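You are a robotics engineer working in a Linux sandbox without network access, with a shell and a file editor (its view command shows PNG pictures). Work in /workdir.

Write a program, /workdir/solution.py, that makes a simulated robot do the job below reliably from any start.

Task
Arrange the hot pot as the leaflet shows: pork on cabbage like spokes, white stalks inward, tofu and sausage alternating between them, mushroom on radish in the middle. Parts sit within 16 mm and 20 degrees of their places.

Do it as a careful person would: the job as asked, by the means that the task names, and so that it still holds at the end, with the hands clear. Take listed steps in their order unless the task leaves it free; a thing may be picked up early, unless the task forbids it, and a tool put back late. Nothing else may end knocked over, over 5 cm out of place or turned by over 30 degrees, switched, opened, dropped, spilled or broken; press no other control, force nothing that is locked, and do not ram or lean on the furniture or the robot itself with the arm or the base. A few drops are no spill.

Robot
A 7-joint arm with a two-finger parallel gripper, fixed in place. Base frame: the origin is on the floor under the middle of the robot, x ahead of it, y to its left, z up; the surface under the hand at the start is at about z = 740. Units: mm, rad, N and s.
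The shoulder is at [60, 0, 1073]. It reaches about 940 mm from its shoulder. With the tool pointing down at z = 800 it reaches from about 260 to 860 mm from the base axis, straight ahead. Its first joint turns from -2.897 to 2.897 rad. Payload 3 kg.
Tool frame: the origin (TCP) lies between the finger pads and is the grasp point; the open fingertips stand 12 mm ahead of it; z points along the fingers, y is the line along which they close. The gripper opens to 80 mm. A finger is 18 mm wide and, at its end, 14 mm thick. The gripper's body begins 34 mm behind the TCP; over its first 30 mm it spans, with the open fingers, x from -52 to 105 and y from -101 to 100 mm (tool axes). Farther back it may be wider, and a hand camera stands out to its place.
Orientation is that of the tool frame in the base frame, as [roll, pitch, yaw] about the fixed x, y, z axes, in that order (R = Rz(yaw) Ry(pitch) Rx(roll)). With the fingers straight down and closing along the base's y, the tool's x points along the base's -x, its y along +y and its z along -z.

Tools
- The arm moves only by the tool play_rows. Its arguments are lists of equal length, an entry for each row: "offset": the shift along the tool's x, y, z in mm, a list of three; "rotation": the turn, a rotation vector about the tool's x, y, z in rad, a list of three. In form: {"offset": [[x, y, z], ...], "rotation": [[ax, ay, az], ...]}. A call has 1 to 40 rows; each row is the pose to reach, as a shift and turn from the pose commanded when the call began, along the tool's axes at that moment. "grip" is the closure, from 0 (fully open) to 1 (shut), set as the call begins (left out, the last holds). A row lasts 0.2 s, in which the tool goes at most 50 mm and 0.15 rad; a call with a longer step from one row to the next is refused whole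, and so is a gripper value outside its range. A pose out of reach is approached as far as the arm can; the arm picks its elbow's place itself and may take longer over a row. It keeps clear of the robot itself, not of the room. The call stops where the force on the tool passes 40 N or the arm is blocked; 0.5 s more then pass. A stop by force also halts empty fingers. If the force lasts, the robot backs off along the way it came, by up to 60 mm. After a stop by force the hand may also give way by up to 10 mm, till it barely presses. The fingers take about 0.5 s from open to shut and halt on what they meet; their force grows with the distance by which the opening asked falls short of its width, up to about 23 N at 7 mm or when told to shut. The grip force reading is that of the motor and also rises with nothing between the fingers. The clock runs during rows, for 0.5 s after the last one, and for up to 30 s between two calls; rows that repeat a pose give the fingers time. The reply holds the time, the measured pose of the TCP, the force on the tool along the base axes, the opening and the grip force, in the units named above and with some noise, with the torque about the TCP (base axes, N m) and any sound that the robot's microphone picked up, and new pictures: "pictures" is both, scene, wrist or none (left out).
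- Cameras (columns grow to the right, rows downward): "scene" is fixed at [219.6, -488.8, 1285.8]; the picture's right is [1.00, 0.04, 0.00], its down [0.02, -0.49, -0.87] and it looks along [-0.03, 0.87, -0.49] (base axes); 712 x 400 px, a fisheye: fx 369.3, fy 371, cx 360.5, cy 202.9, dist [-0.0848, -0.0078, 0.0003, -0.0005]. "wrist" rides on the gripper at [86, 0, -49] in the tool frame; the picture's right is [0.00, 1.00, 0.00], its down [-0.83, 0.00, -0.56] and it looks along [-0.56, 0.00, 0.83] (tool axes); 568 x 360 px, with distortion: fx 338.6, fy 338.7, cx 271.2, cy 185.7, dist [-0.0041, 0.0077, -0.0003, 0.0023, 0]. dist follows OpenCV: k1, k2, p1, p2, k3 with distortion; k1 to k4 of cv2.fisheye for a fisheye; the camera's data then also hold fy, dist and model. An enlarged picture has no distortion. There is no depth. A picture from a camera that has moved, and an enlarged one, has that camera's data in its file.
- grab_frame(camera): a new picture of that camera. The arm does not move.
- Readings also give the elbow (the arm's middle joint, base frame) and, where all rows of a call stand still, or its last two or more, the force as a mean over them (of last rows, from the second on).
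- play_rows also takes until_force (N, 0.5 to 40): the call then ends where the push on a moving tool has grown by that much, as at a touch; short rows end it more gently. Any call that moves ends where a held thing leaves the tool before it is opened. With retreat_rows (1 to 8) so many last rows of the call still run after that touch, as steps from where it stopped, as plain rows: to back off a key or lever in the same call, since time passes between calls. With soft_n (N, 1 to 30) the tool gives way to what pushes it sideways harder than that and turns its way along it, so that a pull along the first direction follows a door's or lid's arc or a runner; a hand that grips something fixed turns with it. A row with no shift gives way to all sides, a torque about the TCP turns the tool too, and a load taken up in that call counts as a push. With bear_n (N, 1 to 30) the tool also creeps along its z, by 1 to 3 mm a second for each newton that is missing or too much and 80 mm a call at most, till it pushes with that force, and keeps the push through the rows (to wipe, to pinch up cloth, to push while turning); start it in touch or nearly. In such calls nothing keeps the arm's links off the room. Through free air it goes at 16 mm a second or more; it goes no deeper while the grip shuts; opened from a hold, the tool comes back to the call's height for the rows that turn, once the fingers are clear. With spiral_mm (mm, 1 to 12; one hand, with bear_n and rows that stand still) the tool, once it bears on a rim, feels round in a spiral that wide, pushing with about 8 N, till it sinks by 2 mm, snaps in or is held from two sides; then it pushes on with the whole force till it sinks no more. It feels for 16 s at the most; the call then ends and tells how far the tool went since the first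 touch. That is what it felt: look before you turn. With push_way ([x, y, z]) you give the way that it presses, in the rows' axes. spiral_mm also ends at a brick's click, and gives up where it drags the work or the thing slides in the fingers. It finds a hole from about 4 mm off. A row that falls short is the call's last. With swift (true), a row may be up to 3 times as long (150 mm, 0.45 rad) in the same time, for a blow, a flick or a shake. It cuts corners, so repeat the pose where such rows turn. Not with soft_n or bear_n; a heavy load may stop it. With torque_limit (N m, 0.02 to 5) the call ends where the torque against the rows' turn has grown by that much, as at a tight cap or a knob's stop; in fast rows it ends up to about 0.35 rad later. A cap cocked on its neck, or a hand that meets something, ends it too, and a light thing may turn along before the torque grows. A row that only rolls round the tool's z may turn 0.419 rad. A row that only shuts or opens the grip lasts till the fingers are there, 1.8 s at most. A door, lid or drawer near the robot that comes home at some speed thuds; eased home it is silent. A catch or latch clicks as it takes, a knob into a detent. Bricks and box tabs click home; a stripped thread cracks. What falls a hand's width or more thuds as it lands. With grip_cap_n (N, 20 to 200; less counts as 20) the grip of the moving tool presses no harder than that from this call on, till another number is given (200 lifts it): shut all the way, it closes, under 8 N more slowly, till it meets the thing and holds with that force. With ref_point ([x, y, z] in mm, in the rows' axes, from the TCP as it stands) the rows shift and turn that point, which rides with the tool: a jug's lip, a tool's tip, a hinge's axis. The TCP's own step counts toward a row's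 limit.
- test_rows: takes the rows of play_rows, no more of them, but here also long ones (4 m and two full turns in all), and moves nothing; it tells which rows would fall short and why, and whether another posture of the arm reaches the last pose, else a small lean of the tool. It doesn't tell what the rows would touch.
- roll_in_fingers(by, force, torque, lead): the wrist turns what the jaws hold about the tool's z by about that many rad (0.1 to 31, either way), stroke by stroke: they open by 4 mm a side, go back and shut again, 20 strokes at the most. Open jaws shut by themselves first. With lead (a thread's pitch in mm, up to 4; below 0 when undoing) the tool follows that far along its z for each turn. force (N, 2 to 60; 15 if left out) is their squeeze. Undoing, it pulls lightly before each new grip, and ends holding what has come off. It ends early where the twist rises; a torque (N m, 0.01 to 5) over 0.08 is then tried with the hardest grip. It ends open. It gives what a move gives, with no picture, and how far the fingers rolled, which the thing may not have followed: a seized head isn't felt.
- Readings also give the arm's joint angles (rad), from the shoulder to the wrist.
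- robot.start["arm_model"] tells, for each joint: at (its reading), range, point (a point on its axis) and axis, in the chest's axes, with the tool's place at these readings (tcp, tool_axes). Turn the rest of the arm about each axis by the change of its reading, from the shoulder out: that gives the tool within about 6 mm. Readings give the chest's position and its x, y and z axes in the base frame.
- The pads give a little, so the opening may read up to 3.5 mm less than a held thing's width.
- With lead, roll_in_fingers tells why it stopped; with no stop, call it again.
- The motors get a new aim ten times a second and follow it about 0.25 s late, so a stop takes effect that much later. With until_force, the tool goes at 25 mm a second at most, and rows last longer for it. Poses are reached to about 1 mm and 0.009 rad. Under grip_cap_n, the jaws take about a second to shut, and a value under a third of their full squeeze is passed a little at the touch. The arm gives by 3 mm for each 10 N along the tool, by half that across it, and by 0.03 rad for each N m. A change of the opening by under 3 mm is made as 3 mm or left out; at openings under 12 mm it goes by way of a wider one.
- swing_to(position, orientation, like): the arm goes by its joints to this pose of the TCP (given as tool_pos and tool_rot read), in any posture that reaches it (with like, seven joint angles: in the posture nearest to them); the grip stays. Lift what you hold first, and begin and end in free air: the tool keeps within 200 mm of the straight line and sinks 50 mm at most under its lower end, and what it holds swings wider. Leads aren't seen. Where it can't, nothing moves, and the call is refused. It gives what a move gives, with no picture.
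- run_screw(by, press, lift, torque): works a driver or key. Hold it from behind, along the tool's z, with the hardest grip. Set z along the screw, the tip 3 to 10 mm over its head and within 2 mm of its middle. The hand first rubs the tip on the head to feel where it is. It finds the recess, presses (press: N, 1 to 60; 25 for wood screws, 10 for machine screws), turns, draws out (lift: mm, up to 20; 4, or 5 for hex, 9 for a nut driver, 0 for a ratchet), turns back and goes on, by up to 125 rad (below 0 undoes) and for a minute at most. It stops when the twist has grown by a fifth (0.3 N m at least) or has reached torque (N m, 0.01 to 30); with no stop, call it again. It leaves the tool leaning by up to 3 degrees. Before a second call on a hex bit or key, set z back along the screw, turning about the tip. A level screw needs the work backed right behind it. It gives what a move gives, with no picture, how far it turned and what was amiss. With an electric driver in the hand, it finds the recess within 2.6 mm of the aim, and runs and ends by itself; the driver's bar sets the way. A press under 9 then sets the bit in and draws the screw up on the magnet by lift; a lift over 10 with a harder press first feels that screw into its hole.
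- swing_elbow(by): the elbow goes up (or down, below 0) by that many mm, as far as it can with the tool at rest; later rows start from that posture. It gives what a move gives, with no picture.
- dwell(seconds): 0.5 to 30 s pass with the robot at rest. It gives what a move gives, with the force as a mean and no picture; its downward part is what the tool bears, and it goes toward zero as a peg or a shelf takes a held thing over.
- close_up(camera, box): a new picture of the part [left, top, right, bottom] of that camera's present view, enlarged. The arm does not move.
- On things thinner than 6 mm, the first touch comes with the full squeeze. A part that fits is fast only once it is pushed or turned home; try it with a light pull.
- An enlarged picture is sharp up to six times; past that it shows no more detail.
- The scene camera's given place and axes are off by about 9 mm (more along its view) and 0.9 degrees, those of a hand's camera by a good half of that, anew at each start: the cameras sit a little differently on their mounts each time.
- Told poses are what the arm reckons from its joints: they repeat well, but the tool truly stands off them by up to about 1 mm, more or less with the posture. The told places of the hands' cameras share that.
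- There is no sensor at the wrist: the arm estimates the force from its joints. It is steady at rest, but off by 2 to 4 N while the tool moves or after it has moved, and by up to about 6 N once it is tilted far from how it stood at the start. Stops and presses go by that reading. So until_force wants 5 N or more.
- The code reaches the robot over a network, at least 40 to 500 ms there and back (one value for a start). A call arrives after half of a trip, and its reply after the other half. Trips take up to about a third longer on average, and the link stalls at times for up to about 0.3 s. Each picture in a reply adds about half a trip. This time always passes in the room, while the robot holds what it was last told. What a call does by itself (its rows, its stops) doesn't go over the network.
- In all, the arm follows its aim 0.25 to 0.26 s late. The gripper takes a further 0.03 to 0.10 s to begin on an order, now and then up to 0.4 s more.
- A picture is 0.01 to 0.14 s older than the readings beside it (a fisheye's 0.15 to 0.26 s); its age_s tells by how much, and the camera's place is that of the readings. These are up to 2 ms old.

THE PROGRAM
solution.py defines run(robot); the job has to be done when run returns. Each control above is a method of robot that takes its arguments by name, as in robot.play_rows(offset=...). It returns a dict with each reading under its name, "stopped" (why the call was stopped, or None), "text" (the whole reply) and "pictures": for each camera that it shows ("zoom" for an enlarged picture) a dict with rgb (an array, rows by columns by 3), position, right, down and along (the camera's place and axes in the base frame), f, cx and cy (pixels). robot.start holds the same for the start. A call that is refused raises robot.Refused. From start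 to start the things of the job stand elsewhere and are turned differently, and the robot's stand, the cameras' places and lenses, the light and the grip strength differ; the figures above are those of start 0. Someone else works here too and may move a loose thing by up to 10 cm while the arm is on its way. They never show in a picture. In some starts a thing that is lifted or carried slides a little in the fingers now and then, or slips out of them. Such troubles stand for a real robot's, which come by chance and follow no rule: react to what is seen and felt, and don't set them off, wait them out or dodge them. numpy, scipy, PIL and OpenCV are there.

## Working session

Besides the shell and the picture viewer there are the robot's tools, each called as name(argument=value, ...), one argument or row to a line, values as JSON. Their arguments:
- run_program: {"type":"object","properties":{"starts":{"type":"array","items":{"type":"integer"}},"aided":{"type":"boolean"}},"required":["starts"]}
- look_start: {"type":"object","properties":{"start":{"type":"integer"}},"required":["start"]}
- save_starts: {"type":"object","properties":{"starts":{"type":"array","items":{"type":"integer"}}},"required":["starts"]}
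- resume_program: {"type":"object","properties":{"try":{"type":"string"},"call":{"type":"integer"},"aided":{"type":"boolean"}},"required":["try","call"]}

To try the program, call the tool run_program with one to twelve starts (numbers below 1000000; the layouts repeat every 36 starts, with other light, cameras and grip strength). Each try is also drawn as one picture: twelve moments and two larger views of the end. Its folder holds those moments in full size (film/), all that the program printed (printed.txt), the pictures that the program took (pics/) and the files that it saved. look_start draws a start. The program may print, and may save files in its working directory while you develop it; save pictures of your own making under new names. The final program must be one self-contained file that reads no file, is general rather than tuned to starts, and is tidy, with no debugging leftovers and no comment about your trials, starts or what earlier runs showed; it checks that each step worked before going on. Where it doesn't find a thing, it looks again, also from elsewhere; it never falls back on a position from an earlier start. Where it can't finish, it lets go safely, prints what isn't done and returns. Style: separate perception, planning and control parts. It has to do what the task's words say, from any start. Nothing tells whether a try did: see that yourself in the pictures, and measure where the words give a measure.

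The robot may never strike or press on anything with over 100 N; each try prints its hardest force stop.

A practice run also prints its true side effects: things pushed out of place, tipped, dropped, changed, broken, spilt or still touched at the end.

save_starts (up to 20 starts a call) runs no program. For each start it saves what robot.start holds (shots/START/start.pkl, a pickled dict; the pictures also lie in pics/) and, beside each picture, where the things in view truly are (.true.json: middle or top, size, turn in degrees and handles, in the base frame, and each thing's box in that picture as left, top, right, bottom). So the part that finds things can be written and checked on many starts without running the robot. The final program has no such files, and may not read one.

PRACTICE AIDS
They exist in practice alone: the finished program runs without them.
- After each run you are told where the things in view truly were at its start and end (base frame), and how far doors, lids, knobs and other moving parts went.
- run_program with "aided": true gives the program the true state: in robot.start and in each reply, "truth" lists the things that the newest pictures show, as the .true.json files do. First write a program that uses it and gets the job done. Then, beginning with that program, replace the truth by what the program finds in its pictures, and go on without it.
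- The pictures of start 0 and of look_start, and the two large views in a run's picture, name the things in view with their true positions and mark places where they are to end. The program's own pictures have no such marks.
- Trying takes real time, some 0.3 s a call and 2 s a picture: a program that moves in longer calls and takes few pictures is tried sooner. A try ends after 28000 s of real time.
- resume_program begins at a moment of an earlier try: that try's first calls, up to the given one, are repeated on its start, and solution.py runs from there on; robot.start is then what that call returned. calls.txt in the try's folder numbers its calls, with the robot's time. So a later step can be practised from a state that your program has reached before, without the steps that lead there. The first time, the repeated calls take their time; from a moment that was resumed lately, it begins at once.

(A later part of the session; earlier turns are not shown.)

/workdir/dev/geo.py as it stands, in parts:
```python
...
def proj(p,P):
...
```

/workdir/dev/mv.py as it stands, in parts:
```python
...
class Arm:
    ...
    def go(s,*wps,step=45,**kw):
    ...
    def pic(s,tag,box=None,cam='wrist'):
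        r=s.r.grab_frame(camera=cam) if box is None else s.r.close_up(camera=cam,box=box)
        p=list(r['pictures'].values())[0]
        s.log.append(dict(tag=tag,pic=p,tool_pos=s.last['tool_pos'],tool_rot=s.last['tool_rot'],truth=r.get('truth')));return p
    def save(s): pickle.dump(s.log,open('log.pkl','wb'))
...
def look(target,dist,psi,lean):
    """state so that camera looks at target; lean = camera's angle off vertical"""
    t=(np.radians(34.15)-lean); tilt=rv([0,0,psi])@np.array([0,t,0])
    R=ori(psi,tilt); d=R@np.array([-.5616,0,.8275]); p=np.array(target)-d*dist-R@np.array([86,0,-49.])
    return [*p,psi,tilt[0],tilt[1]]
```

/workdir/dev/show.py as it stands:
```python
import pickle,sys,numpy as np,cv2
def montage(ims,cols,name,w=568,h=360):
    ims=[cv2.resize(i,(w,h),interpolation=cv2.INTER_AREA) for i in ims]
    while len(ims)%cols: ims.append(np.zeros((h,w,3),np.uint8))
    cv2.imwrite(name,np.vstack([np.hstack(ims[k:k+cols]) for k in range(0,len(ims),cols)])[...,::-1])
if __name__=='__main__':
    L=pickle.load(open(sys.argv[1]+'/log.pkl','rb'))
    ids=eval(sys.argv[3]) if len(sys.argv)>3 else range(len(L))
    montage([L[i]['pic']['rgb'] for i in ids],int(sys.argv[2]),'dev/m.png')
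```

run_program(
  starts=[4],
  aided=true,
)

```text
start 4: the program ran to its end; ended at 39 s after 27 calls; force stops 0; side effects: none; picture: runs/005_start4/film.png
truly, at the start (base frame, mm): shallow pot middle [496.0, 235.0, 765.0], turned -44.0 degrees; cabbage stack middle [105.0, 446.0, 760.0], turned 154.0 degrees; pork slice middle [621.0, 14.0, 758.0], turned -9.0 degrees; tofu cube middle [705.0, 71.0, 764.0], turned -42.0 degrees; cabbage stack middle [148.0, 327.0, 759.0], turned 180.0 degrees; pork slice middle [598.0, -135.0, 753.0], turned -29.0 degrees; tofu cube middle [757.0, 19.0, 764.0], turned -43.0 degrees; cabbage stack middle [221.0, 276.0, 760.0], turned 50.0 degrees; pork slice middle [694.0, -148.0, 758.0], turned 41.0 degrees; tofu cube middle [840.0, -57.0, 764.0], turned 129.0 degrees; cabbage stack middle [212.0, 593.0, 756.0], turned 16.0 degrees; pork slice middle [736.0, -193.0, 753.0], turned -111.0 degrees; blood sausage slice middle [905.0, 76.0, 750.0], turned -33.0 degrees; cabbage stack middle [268.0, 472.0, 760.0], turned 45.0 degrees; pork slice middle [675.0, -62.0, 758.0], turned -179.0 degrees; blood sausage slice middle [805.0, 151.0, 750.0], turned -72.0 degrees
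truly, at the end (base frame, mm): shallow pot middle [496.0, 235.0, 765.0], turned -44.0 degrees; cabbage stack middle [105.0, 446.0, 760.0], turned 154.0 degrees; pork slice middle [621.0, 14.0, 758.0], turned -9.0 degrees; tofu cube middle [705.0, 71.0, 764.0], turned -42.0 degrees; cabbage stack middle [148.0, 327.0, 759.0], turned 180.0 degrees; pork slice middle [598.0, -135.0, 753.0], turned -29.0 degrees; tofu cube middle [757.0, 19.0, 764.0], turned -43.0 degrees; cabbage stack middle [221.0, 276.0, 760.0], turned 50.0 degrees; pork slice middle [694.0, -148.0, 758.0], turned 41.0 degrees; tofu cube middle [840.0, -57.0, 764.0], turned 129.0 degrees; cabbage stack middle [212.0, 593.0, 756.0], turned 16.0 degrees; pork slice middle [736.0, -193.0, 753.0], turned -111.0 degrees; cabbage stack middle [268.0, 472.0, 760.0], turned 45.0 degrees; pork slice middle [675.0, -62.0, 758.0], turned -179.0 degrees; blood sausage slice middle [805.0, 151.0, 750.0], turned -72.0 degrees; cabbage stack middle [313.0, 403.0, 760.0], turned 46.0 degrees
1, -0.7, 1.3]
mean force: [-0.14, -0.68, 1.3]
moment: [0.03, 0.01, 0.13]
finger_gap: 0.0
gripper_force: 16.5
joint angles: [0.667, 0.499, -0.134, 2.367, 0.23, 0.284, -0.48]
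elbow: [242.1, 128.8, 1310.9]
chest position: [0.0, -0.1, 1073.1]
chest axes: [[1.0, 0.0, 0.0], [0.0, 1.0, 0.0], [0.0, 0.0, 1.0]]
go [496.  235.  850.    0.8   0.    0. ] err [ 0.4   -0.1    0.    -0.003 -0.     0.003] q [0.726, 0.253, -0.22, 2.412, 0.119, 0.489, -0.393] F [-0.3, 0.2, -0.5] 0.0 16.7
go [364.01  98.33 775.     3.94   0.     0.  ] err [ 0.385 -0.425  0.3   -0.002 -0.004  0.003] q [0.288, 0.206, -0.003, 2.922, -0.103, 0.019, -3.553] F [-0.2, -0.1, 0.7] 0.0 16.2
STOP stopped in row 10: the force on the tool changed by as much as was asked; the commanded pose now lies on the row's line, as far along as the tool got
go [364.01  98.33 740.     3.94   0.     0.  ] err [-0.615 -0.625 12.4   -0.006 -0.003 -0.003] q [0.293, 0.319, -0.099, 2.88, -0.469, -0.065, -3.272] F [-0.1, -0.2, 0.0] 0.0 16.2
time_s: 28.2
tool_pos: [363.4, 97.7, 752.4]
tool_rot: [3.138, 0.0, 0.797]
ft_force: [-0.1, -0.2, 0.0]
moment: [-0.06, 0.12, 0.11]
finger_gap: 0.0
gripper_force: 16.2
joint angles: [0.293, 0.319, -0.099, 2.88, -0.469, -0.065, -3.272]
elbow: [232.1, 42.9, 1347.0]
joints allow a turn about the tool's z of: [6.283, -1.047]
chest position: [0.1, -0.0, 1073.1]
chest axes: [[1.0, 0.0, -0.0001], [0.0, 1.0, -0.0001], [0.0001, 0.0001, 1.0]]
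stopped in row 10: the force on the tool changed by as much as was asked; the commanded pose now lies on the row's line, as far along as the tool got
time_s: 29.3
tool_pos: [363.6, 97.7, 752.3]
tool_rot: [3.138, -0.002, 0.797]
ft_force: [-0.1, -0.5, -0.1]
mean force: [-0.17, -0.6, 0.44]
moment: [-0.03, 0.11, 0.1]
finger_gap: 0.0
gripper_force: 17.0
joint angles: [0.297, 0.319, -0.101, 2.88, -0.469, -0.066, -3.272]
elbow: [231.8, 44.0, 1347.0]
chest position: [0.0, -0.1, 1073.1]
chest axes: [[1.0, 0.0, 0.0], [0.0, 1.0, 0.0], [0.0, 0.0, 1.0]]
go [364.01  98.33 850.     3.94   0.     0.  ] err [ 0.185 -0.225  0.5    0.001 -0.001 -0.001] q [0.325, -0.147, -0.016, 2.976, -0.01, 0.312, -3.627] F [0.5, -1.6, -0.8] 80.1 0.0
go [ 496.   235.  1000.     0.8    0.     0. ] err [ 0.     0.    -0.5   -0.001  0.001 -0.003] q [0.119, -0.072, 0.374, 2.346, 0.033, 0.859, -0.332] F [-0.2, 0.0, 0.5] 80.1 0.1
go [557.31 298.49 993.45   0.8    0.45  -0.43] err [-0.208 -0.186  1.848  0.006  0.006  0.007] q [0.18, 0.073, 0.443, 2.389, 0.887, 0.113, -1.052] F [0.3, -0.4, 0.8] 80.1 0.1
```

```bash
cd /workdir; grep -E "^go|tool_pos|STOP" runs/005_start4/printed.txt | cut -c1-200 | head -12; cat > dev/h.py <<'E'
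from geo import *
from scipy.spatial.transform import Rotation as Rot
L=pickle.load(open('runs/005_start4/log.pkl','rb'));out=[]
for l,ax,s,ar,zr in[(L[0],0,2.4,(-150,150),(-260,40)),(L[1],1,2.4,(-150,150),(-260,40)),(L[2],1,6,(-60,60),(-90,30))]:
    R=Rot.from_euler('xyz',l['tool_rot']).as_matrix();p=np.array(l['tool_pos'])
    a,z=np.meshgrid(np.arange(*ar,1/s),np.arange(*zr,1/s))
    q=proj(l['pic'],p+a[...,None]*R[:,ax]+z[...,None]*R[:,2]).astype(np.float32)
    o=cv2.remap(l['pic']['rgb'],q[...,0],q[...,1],cv2.INTER_CUBIC)[:720,:720].copy()
    st=20 if s<3 else 10
    for u in range(-140,150,st):
        x=int((u-ar[0])*s);cv2.line(o,(x,0),(x,720),(0,200,200),1);cv2.putText(o,str(u),(x+2,12),0,.35,(255,0,0),1)
    for v in range(-260,40,st):
        y=int((v-zr[0])*s);cv2.line(o,(0,y),(720,y),(0,200,200),1);cv2.putText(o,str(v),(2,y-2),0,.35,(255,0,0),1)
    out.append(o)
w=np.vstack([cv2.resize(L[k]['pic']['rgb'],(568,360)) for k in(3,4)]);out.append(cv2.copyMakeBorder(w,0,0,0,152,0))
cv2.imwrite('dev/m.png',np.vstack([np.hstack(out[:2]),np.hstack(out[2:])])[...,::-1])
cv2.imwrite('dev/l.png',L[-1]['pic']['rgb'][...,::-1])
E
python3 dev/h.py
```

```text
go [ 400.    -30.   1200.      0.48    0.      0.  ] err [-0.6   -0.1    0.4   -0.004  0.004 -0.   ] q [0.237, -0.716, -0.236, 2.372, -0.152, 1.473, -0.4] F [0.4, -0.1, 0.3] 80.1 0.1
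go [ 400.    -30.   1200.      2.05    0.      0.  ] err [ 0.6    0.    -0.7    0.01  -0.002 -0.001] q [0.651, -0.822, -0.506, 2.358, -0.365, 1.541, -1.756] F [-0.4, -0.3, 1.0] 80.1 0.1
go [ 400.    -30.   1200.      2.05    0.      0.  ] err [ 0.7    0.     0.2   -0.004 -0.002 -0.   ] q [0.648, -0.82, -0.504, 2.356, -0.361, 1.543, -1.745] F [0.1, -0.1, 0.6] 39.9 0.1
go [ 400.    -30.   1200.      2.05    0.      0.  ] err [-0.2   -0.4    0.4   -0.004 -0.002 -0.   ] q [0.646, -0.824, -0.503, 2.358, -0.363, 1.543, -1.745] F [-0.2, 0.2, 0.4] 0.0 17.2
go [496.  235.  775.    0.8   0.    0. ] err [-1.5    1.6    0.7    0.003 -0.    -0.   ] q [0.689, 0.452, -0.157, 2.381, 0.216, 0.321, -0.464] F [0.0, 0.1, 0.7] 0.0 16.3
STOP stopped in row 8: the force on the tool changed by as much as was asked; the commanded pose now lies on the row's line, as far along as the tool got
go [496.  235.  745.    0.8   0.    0. ] err [-1.3    0.6   13.3    0.005 -0.    -0.   ] q [0.668, 0.499, -0.134, 2.367, 0.23, 0.284, -0.48] F [0.1, -0.7, 1.2] 0.0 16.6
tool_pos: [494.7, 235.6, 758.3]
tool_pos: [494.8, 235.5, 758.3]
go [496.  235.  850.    0.8   0.    0. ] err [ 0.4   -0.1    0.    -0.003 -0.     0.003] q [0.726, 0.253, -0.22, 2.412, 0.119, 0.489, -0.393] F [-0.3, 0.2, -0.5] 0.0 16.7
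go [364.01  98.33 775.     3.94   0.     0.  ] err [ 0.385 -0.425  0.3   -0.002 -0.004  0.003] q [0.288, 0.206, -0.003, 2.922, -0.103, 0.019, -3.553] F [-0.2, -0.1, 0.7] 0.0 16.2
STOP stopped in row 10: the force on the tool changed by as much as was asked; the commanded pose now lies on the row's line, as far along as the tool got
```

View /workdir/dev/m.png

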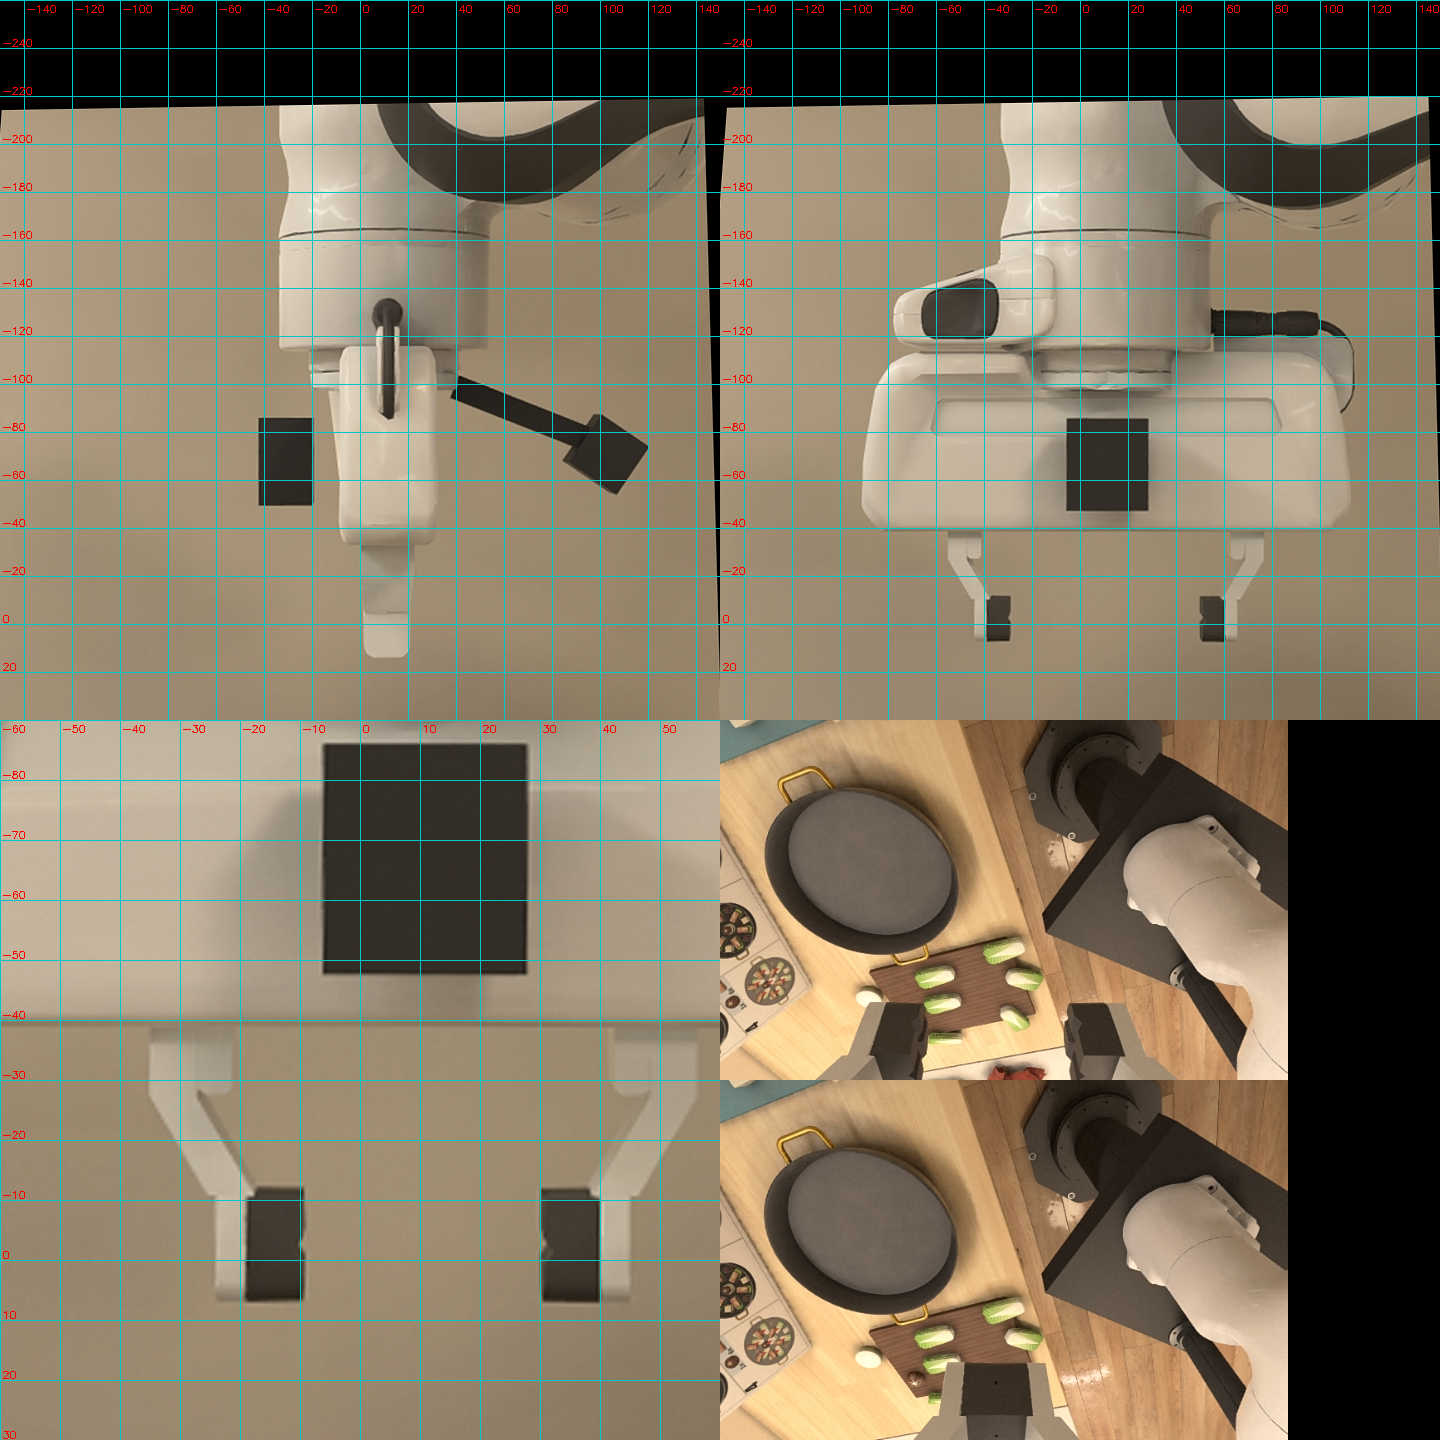

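```bash
cd /workdir; cat > dev/e3.py <<'E'
def run(robot):
    A=Arm(robot);th=robot.start['truth']
    pot=[t for t in th if t['name']=='shallow pot'][0];c=np.array(pot['centre'][:2]);a=np.radians(pot['yaw']);U=np.array([np.cos(a),np.sin(a)]);V=np.array([-U[1],U[0]])
    psi=a+np.pi/2
    A.go(look([*(c-330*U+V*120),750],300,psi,np.radians(15)));r=robot.grab_frame(camera='wrist')
    th=th+[t for t in r['truth'] if t['name'][:3] in('rad','shi')]
    def best(p,y,per):
        az=np.arctan2(p[1],p[0]-60);return y+np.round((az+.3-y)/per)*per
    def pp(t,r,ang,zb,w,per=np.pi,grip=1.):
        p=np.array(t['centre'][:2]);z=t['foot_top_z'][0]+12+3;y=best(p,np.radians(t['yaw']),per)
        print('=====',t['name'],t['centre'],t['yaw'])
        A.go([*p,850,y],grip=1-(w+20)/80);A.pic('hover')
        A.go([*p,z,y],step=25);A.pic('at')
        A.go([*p,z,y],grip=grip,grip_cap_n=20);A.pic('shut')
        A.go([*p,850,y]);A.pic('held')
        q=c+r*(np.cos(ang)*U+np.sin(ang)*V);y=best(q,a+ang,np.pi)
        A.go([*q,850,y]);A.pic('over')
        A.go([*q,zb+12+3+1,y],step=25)
        A.go([*q,zb+12+3+1,y],grip=1-(w+8)/80)
        A.go([*q,850,y]);A.pic('done')
        print([(x['name'],x['centre'],x['yaw'],x['tilt']) for x in A.log[-1]['truth'] if np.hypot(*(x['centre'][:2]-q))<20],q,np.degrees(a+ang))
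    def f(n): return [t for t in th if t['name'].startswith(n) and t['tilt']<3]
    for k,t in enumerate(f('cab')[:2]): pp(t,87,k*np.pi/3,746,42)
    for t in f('rad'): pp(t,0,0,746,56)
    pp(f('tofu')[0],106,np.pi/6,746,32,np.pi/2)
    pp(f('tofu')[1],106,5*np.pi/6,746,32,np.pi/2,grip=1-30/80)
    pp(f('blood')[0],106,np.pi/2,746,33,np.pi/2)
    for t in f('shi'): pp(t,0,0,764,44)
    for k,t in enumerate(f('pork')[:2]): pp(t,83,k*np.pi/3,762,33)
    A.go(look([*c,750],300,psi,np.radians(10)),grip=0);A.pic('end');print(A.log[-1]['truth'])
    A.save()
E
cat dev/mv.py dev/e3.py > solution.py
```

```text
(no output)
```

run_program(
  starts=[8],
  aided=true,
)

```text
start 8: the program ran to its end; ended at 97 s after 103 calls; force stops 0; side effects: hp pork0 broken; picture: runs/006_start8/film.png
truly, at the start (base frame, mm): shallow pot middle [435.0, -143.0, 765.0], turned -89.0 degrees; cabbage stack middle [279.0, 322.0, 759.0], turned 169.0 degrees; pork slice middle [294.0, -388.0, 758.0], turned 22.0 degrees; tofu cube middle [494.0, -391.0, 764.0], turned -87.0 degrees; cabbage stack middle [288.0, 230.0, 760.0], turned -14.0 degrees; pork slice middle [301.0, -472.0, 758.0], turned -163.0 degrees; tofu cube middle [487.0, -493.0, 764.0], turned 94.0 degrees; cabbage stack middle [317.0, 121.0, 760.0], turned 102.0 degrees; pork slice middle [316.0, -594.0, 754.0], turned -18.0 degrees; tofu cube middle [508.0, -598.0, 759.0], turned -133.0 degrees; cabbage stack middle [417.0, 283.0, 760.0], turned 57.0 degrees; pork slice middle [425.0, -390.0, 758.0], turned 0.0 degrees; blood sausage slice middle [629.0, -464.0, 750.0], turned 83.0 degrees; cabbage stack middle [445.0, 199.0, 760.0], turned -2.0 degrees; pork slice middle [425.0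, -464.0, 758.0], turned 2.0 degrees; blood sausage slice middle [594.0, -571.0, 758.0], turned 80.0 degrees
truly, at the end (base frame, mm): shallow pot middle [435.0, -143.0, 765.0], turned -89.0 degrees; cabbage stack middle [279.0, 322.0, 759.0], turned 169.0 degrees; pork slice middle [437.0, -225.0, 768.0], turned -92.0 degrees; tofu cube middle [494.0, -240.0, 758.0], turned -153.0 degrees; cabbage stack middle [435.0, -230.0, 754.0], turned -92.0 degrees; pork slice middle [301.0, -472.0, 758.0], turned -163.0 degrees; tofu cube middle [487.0, -493.0, 764.0], turned 94.0 degrees; cabbage stack middle [509.0, -188.0, 754.0], turned -32.0 degrees; pork slice middle [316.0, -594.0, 754.0], turned -18.0 degrees; tofu cube middle [508.0, -598.0, 759.0], turned -133.0 degrees; cabbage stack middle [417.0, 283.0, 760.0], turned 57.0 degrees; pork slice middle [425.0, -390.0, 758.0], turned 0.0 degrees; blood sausage slice middle [629.0, -464.0, 750.0], turned 83.0 degrees; cabbage stack middle [445.0, 199.0, 760.0], turned -2.0 degrees; pork slice middle [425.0, -464.0, 758.0], turned 2.0 degrees; blood sausage slice middle [594.0, -571.0, 758.0], turned 80.0 degrees
.23919848] -29.000000000000004
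go [ 441.26 -142.89  965.56    0.02   -0.01    0.42] err [-0.456 -0.809  0.044  0.002  0.001 -0.002] q [-1.963, -1.314, 1.414, 2.283, 0.897, 1.696, -1.15] F [-2.8, 0.5, -0.7] 79.8 0.0
[{'name': 'shallow pot', 'centre': [435.0, -143.0, 765.0], 'size': [365.0, 300.0, 51.0], 'yaw': -89.0, 'tilt': 0, 'foot_top_z': [740.0, 791.0]}, {'name': 'cabbage stack', 'centre': [279.0, 322.0, 759.0], 'size': [78.0, 42.0, 16.0], 'yaw': 169.0, 'tilt': 18, 'foot_top_z': [739.0, 779.0]}, {'name': 'pork slice', 'centre': [437.0, -225.0, 768.0], 'size': [62.0, 33.0, 12.0], 'yaw': -92.0, 'tilt': 0, 'foot_top_z': [762.0, 774.0]}, {'name': 'tofu cube', 'centre': [494.0, -240.0, 758.0], 'size': [32.0, 32.0, 24.0], 'yaw': -153.0, 'tilt': 0, 'foot_top_z': [746.0, 770.0]}, {'name': 'cabbage stack', 'centre': [435.0, -230.0, 754.0], 'size': [78.0, 42.0, 16.0], 'yaw': -92.0, 'tilt': 0, 'foot_top_z': [746.0, 762.0]}, {'name': 'pork slice', 'centre': [301.0, -472.0, 758.0], 'size': [62.0, 33.0, 12.0], 'yaw': -163.0, 'tilt': 0, 'foot_top_z': [752.0, 764.0]}, {'name': 'tofu cube', 'centre': [487.0, -493.0, 764.0], 'size': [32.0, 32.0, 24.0], 'yaw': 94.0, 'tilt': 0, 'foot_top_z': [752.0, 776.0]}, {'name': 'cabbage stack', 'centre': [509.0, -188.0, 754.0], 'size': [78.0, 42.0, 16.0], 'yaw': -32.0, 'tilt': 0, 'foot_top_z': [746.0, 762.0]}, {'name': 'pork slice', 'centre': [316.0, -594.0, 754.0], 'size': [62.0, 33.0, 12.0], 'yaw': -18.0, 'tilt': 21, 'foot_top_z': [739.0, 769.0]}, {'name': 'tofu cube', 'centre': [508.0, -598.0, 759.0], 'size': [32.0, 32.0, 24.0], 'yaw': -133.0, 'tilt': 20, 'foot_top_z': [740.0, 778.0]}, {'name': 'cabbage stack', 'centre': [417.0, 283.0, 760.0], 'size': [78.0, 42.0, 16.0], 'yaw': 57.0, 'tilt': 0, 'foot_top_z': [752.0, 768.0]}, {'name': 'pork slice', 'centre': [425.0, -390.0, 758.0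], 'size': [62.0, 33.0, 12.0], 'yaw': 0.0, 'tilt': 0, 'foot_top_z': [752.0, 764.0]}, {'name': 'blood sausage slice', 'centre': [629.0, -464.0, 750.0], 'size': [33.0, 33.0, 20.0], 'yaw': 83.0, 'tilt': 0, 'foot_top_z': [740.0, 760.0]}, {'name': 'cabbage stack', 'centre': [445.0, 199.0, 760.0], 'size': [78.0, 42.0, 16.0], 'yaw': -2.0, 'tilt': 0, 'foot_top_z': [752.0, 768.0]}, {'name': 'pork slice', 'centre': [425.0, -464.0, 758.0], 'size': [62.0, 33.0, 12.0], 'yaw': 2.0, 'tilt': 0, 'foot_top_z': [752.0, 764.0]}, {'name': 'blood sausage slice', 'centre': [594.0, -571.0, 758.0], 'size': [33.0, 33.0, 20.0], 'yaw': 80.0, 'tilt': 38, 'foot_top_z': [738.0, 778.0]}]
```

```bash
cd /workdir; d=$(ls -d runs/*start8 | tail -1); sed -E 's/ +/ /g; s/q \[[^]]*\]//; s/err \[ ?([^ ]+ [^ ]+ [^ ]+)[^]]*\]/e[\1]/' $d/printed.txt | cut -c1-130 | awk '/^=====/{n=0} {n++} n!=2&&n!=8&&n!=9'
```

```text
go [536.67 188.82 965.28 0.02 -0.01 0.33] e[0.129 -0.525 0.719]  F [-1.7, 0.8, -1.0] 80.0 0.0
===== cabbage stack [288.0, 230.0, 760.0] -14.0
go [288. 230. 767. -0.24 0. 0. ] e[-0.4 -0.2 -0.6]  F [-1.5, 0.8, 1.7] 61.9 0.1
go [288. 230. 767. -0.24 0. 0. ] e[-0.4 0. 0.5]  F [-2.1, 0.2, 1.5] 37.6 11.9
go [288. 230. 850. -0.24 0. 0. ] e[0.9 -0.3 -0.2]  F [-1.8, -0.2, -1.0] 35.9 17.7
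go [ 436.52 -229.99 850. -1.55 0. 0. ] e[1.082 0.187 -1.4]  F [-2.3, 0.2, 1.0] 35.9 17.5
go [ 436.52 -229.99 762. -1.55 0. 0. ] e[-0.218 -0.013 -0.5]  F [-2.9, 0.2, 1.4] 35.9 18.0
[('cabbage stack', [436.0, -230.0, 754.0], -90.0, 0)] [ 436.51835936 -229.98674948] -89.0
===== cabbage stack [317.0, 121.0, 760.0] 102.0
go [317. 121. 767. 1.78 0. 0. ] e[0.4 0.2 0.3]  F [-1.0, 0.7, -0.1] 61.9 0.1
go [317. 121. 767. 1.78 0. 0. ] e[0.4 0.4 -0.1]  F [-2.3, -0.1, 0.3] 38.0 14.6
go [317. 121. 850. 1.78 0. 0. ] e[-0.8 -0.2 -0.4]  F [-3.4, 1.9, 0.4] 36.3 17.5
go [ 511.09 -185.18 850. -0.51 0. 0. ] e[0.908 -0.022 0.3]  F [-2.3, 0.1, 0.3] 36.3 17.9
go [ 511.09 -185.18 762. -0.51 0. 0. ] e[-0.392 0.178 0.2]  F [-2.1, 1.4, 2.4] 36.3 17.2
[('cabbage stack', [510.0, -184.0, 754.0], -29.0, 0)] [ 511.09191452 -185.17843696] -29.000000000000004
===== tofu cube [494.0, -391.0, 764.0] -87.0
go [ 494. -391. 767. 0.05 0. 0. ] e[0.6 0.1 0.3]  F [-3.0, -1.1, -0.6] 50.4 0.0
go [ 494. -391. 767. 0.05 0. 0. ] e[-0.1 0.6 0.]  F [-0.5, -0.7, -1.4] 30.7 19.0
go [ 494. -391. 850. 0.05 0. 0. ] e[-0.4 -0.6 0.3]  F [-1.5, 0.0, 0.5] 30.7 19.0
go [ 489.59 -233.86 850. -1.03 0. 0. ] e[-0.394 -0.14 0.1]  F [-3.0, 0.3, -0.5] 30.7 19.2
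go [ 489.59 -233.86 762. -1.03 0. 0. ] e[-0.094 0.36 -0.8]  F [-1.6, 0.5, -1.3] 30.7 19.2
[('tofu cube', [489.0, -233.0, 758.0], -149.0, 0)] [ 489.59403594 -233.85973387] -58.99999999999999
===== tofu cube [487.0, -493.0, 764.0] 94.0
go [ 487. -493. 767. 0.07 0. 0. ] e[0.8 34.7 81.6]  F [-3.2, 1.7, 0.1] 51.7 0.0
go [ 487. -493. 767. 0.07 0. 0. ] e[0.5 34.4 80.4]  F [-2.5, 0.3, 1.0] 37.0 0.0
go [ 487. -493. 850. 0.07 0. 0. ] e[0.5 34.4 -2.8]  F [-2.4, 0.3, 1.0] 29.0 0.0
go [486.39 -50.29 850. 1.06 0. 0. ] e[-0.69 -0.11 -0.3]  F [-1.4, 1.8, 1.7] 29.0 0.1
go [486.39 -50.29 762. 1.06 0. 0. ] e[-0.19 -0.41 0.2]  F [-2.4, 0.9, 0.6] 29.0 0.0
[] [486.38981975 -50.29031104] 61.00000000000001
===== blood sausage slice [629.0, -464.0, 750.0] 83.0
go [ 629. -464. 755. -0.12 0. 0. ] e[-15.3 51. 94.6]  F [-2.0, 0.8, 1.2] 52.9 0.1
go [ 629. -464. 755. -0.12 0. 0. ] e[-14.5 52. 93.6]  F [-2.5, -0.1, -0.7] 23.1 0.0
go [ 629. -464. 850. -0.12 0. 0. ] e[-14.5 52. -1.4]  F [-2.5, -0.1, -0.6] 0.0 0.0
go [ 540.98 -141.15 850. 0.02 0. 0. ] e[0.116 -0.55 0.]  F [-3.0, 0.8, 0.6] 0.0 0.1
go [ 540.98 -141.15 762. 0.02 0. 0. ] e[0.716 -0.15 0.5]  F [-1.7, -0.1, -1.0] 0.0 0.1
[] [ 540.98385569 -141.15004492] 1.0000000000000013
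===== pork slice [294.0, -388.0, 758.0] 22.0
go [ 294. -388. 767. 0.38 0. 0. ] e[0.5 0.1 0.5]  F [-3.5, 0.9, 0.8] 52.5 0.1
go [ 294. -388. 767. 0.38 0. 0. ] e[0.7 0.1 0.5]  F [-3.5, 0.3, 2.0] 28.1 11.3
go [ 294. -388. 850. 0.38 0. 0. ] e[-1. 0.2 -0.7]  F [-0.5, 1.1, -0.5] 20.4 14.6
go [ 436.45 -225.99 850. -1.55 0. 0. ] e[-0.949 -0.213 0.4]  F [-2.6, -1.0, 0.3] 11.5 17.4
go [ 436.45 -225.99 778. -1.55 0. 0. ] e[0.351 0.387 0.2]  F [-2.8, 2.5, 3.7] 11.5 17.6
[('pork slice', [437.0, -225.0, 768.0], -92.0, 0), ('cabbage stack', [435.0, -230.0, 754.0], -92.0, 0)] [ 436.44854973 -225.987358
===== pork slice [301.0, -472.0, 758.0] -163.0
go [ 301. -472. 767. 0.3 0. 0. ] e[4.7 8.1 62.5]  F [-2.0, 0.5, 0.8] 52.5 0.1
go [ 301. -472. 767. 0.3 0. 0. ] e[3.6 6.8 42.7]  F [-1.6, 1.1, 0.7] 23.3 0.1
go [ 301. -472. 850. 0.3 0. 0. ] e[3.6 6.9 -28.6]  F [-2.5, -1.4, 1.0] 0.0 0.1
go [ 507.59 -183.24 850. -0.51 0. 0. ] e[-0.793 1.739 -1.3]  F [-1.2, 1.0, -0.3] 0.0 0.0
go [ 507.59 -183.24 778. -0.51 0. 0. ] e[-0.693 -0.861 -0.8]  F [-1.7, 1.4, 0.2] 0.0 0.0
[('cabbage stack', [509.0, -188.0, 754.0], -32.0, 0)] [ 507.59343569 -183.23919848] -29.000000000000004
go [ 441.26 -142.89 965.56 0.02 -0.01 0.42] e[-0.456 -0.809 0.044]  F [-2.8, 0.5, -0.7] 79.8 0.0
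[{'name': 'shallow pot', 'centre': [435.0, -143.0, 765.0], 'size': [365.0, 300.0, 51.0], 'yaw': -89.0, 'tilt': 0, 'foot_top_z': [7
```

```bash
cd /workdir; d=runs/006_start8; sed -E 's/ +/ /g; s/F \[.*//; s/err \[ ?([^ ]+ [^ ]+ [^ ]+)[^]]*\]/e[\1]/' $d/printed.txt | cut -c1-150 | awk '/^=====/{n=0} {n++} n==2||n==3||n==6||n==7' | head -30; python3 dev/show.py $d 3 "[0,1,2,3,4,5,12,14,15,30,32,34]"
```

```text
go [288. 230. 850. -0.24 0. 0. ] e[-0.2 -0.2 -0.1] q [0.471, -0.141, 0.367, 2.962, 0.162, 0.316, 0.923] 
go [288. 230. 767. -0.24 0. 0. ] e[-0.4 -0.2 -0.6] q [0.649, 0.258, 0.007, 2.882, -0.508, 0.003, 1.407] 
go [ 436.52 -229.99 850. -1.55 0. 0. ] e[1.082 0.187 -1.4] q [-1.258, 0.18, 0.667, 2.587, -0.255, 0.428, 1.18] 
go [ 436.52 -229.99 762. -1.55 0. 0. ] e[-0.218 -0.013 -0.5] q [-1.016, 0.449, 0.347, 2.512, -0.654, 0.253, 1.497] 
go [317. 121. 850. 1.78 0. 0. ] e[0.3 -1. 0.] q [-0.36, -0.375, 1.07, 3.028, 0.852, 0.442, -1.897] 
go [317. 121. 767. 1.78 0. 0. ] e[0.4 0.2 0.3] q [-1.182, -0.623, 2.07, 2.845, 1.639, 0.539, -2.45] 
go [ 511.09 -185.18 850. -0.51 0. 0. ] e[0.908 -0.022 0.3] q [-2.18, -0.888, 1.834, 2.339, 1.175, 0.948, -0.651] 
go [ 511.09 -185.18 762. -0.51 0. 0. ] e[-0.392 0.178 0.2] q [-2.342, -0.995, 2.079, 2.278, 1.372, 0.846, -0.747] 
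go [ 494. -391. 850. 0.05 0. 0. ] e[0.6 -0.4 0.3] q [-2.808, -0.935, 1.986, 2.005, 1.061, 0.998, -1.431] 
go [ 494. -391. 767. 0.05 0. 0. ] e[0.6 0.1 0.3] q [-2.841, -1.152, 2.056, 1.953, 1.309, 0.991, -1.522] 
go [ 489.59 -233.86 850. -1.03 0. 0. ] e[-0.394 -0.14 0.1] q [-2.246, -1.056, 1.768, 2.328, 1.299, 1.087, -0.29] 
go [ 489.59 -233.86 762. -1.03 0. 0. ] e[-0.094 0.36 -0.8] q [-2.368, -1.152, 1.988, 2.267, 1.484, 0.995, -0.346] 
go [ 487. -493. 850. 0.07 0. 0. ] e[0.9 34.5 -0.1] q [-2.855, -1.595, 1.59, 1.813, 1.595, 1.557, -1.457] 
go [ 487. -493. 767. 0.07 0. 0. ] e[0.8 34.7 81.6] q [-2.855, -1.627, 1.571, 1.815, 1.625, 1.583, -1.454] 
go [486.39 -50.29 850. 1.06 0. 0. ] e[-0.69 -0.11 -0.3] q [-1.663, -1.377, 1.644, 2.508, 1.515, 1.37, -2.084] 
go [486.39 -50.29 762. 1.06 0. 0. ] e[-0.19 -0.41 0.2] q [-1.735, -1.429, 1.871, 2.454, 1.714, 1.271, -2.114] 
go [ 629. -464. 850. -0.12 0. 0. ] e[-15.7 50.6 0.9] q [-2.857, -1.639, 1.543, 1.534, 1.635, 1.592, -1.272] 
go [ 629. -464. 755. -0.12 0. 0. ] e[-15.3 51. 94.6] q [-2.857, -1.639, 1.546, 1.534, 1.639, 1.588, -1.274] 
go [ 540.98 -141.15 850. 0.02 0. 0. ] e[0.116 -0.55 0.] q [-2.012, -1.422, 1.655, 2.276, 1.513, 1.407, -1.152] 
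go [ 540.98 -141.15 762. 0.02 0. 0. ] e[0.716 -0.15 0.5] q [-2.08, -1.426, 1.862, 2.224, 1.632, 1.253, -1.168] 
go [ 294. -388. 850. 0.38 0. 0. ] e[-0.5 -1.3 0.4] q [-2.642, -1.333, 1.662, 2.431, 1.482, 1.328, -2.3] 
go [ 294. -388. 767. 0.38 0. 0. ] e[0.5 0.1 0.5] q [-2.709, -1.391, 1.864, 2.382, 1.655, 1.237, -2.321] 
go [ 436.45 -225.99 850. -1.55 0. 0. ] e[-0.949 -0.213 0.4] q [-2.11, -1.374, 1.648, 2.48, 1.51, 1.363, 0.112] 
go [ 436.45 -225.99 778. -1.55 0. 0. ] e[0.351 0.387 0.2] q [-2.168, -1.412, 1.831, 2.436, 1.665, 1.281, 0.098] 
go [ 301. -472. 850. 0.3 0. 0. ] e[5.8 8.7 -0.6] q [-2.855, -1.721, 1.555, 2.197, 1.686, 1.669, -2.14] 
go [ 301. -472. 767. 0.3 0. 0. ] e[4.7 8.1 62.5] q [-2.855, -1.726, 1.599, 2.192, 1.714, 1.639, -2.162] 
go [ 507.59 -183.24 850. -0.51 0. 0. ] e[-0.793 1.739 -1.3] q [-2.068, -1.396, 1.66, 2.335, 1.503, 1.384, -0.745] 
go [ 507.59 -183.24 778. -0.51 0. 0. ] e[-0.693 -0.861 -0.8] q [-2.121, -1.45, 1.819, 2.295, 1.641, 1.306, -0.764] 
```

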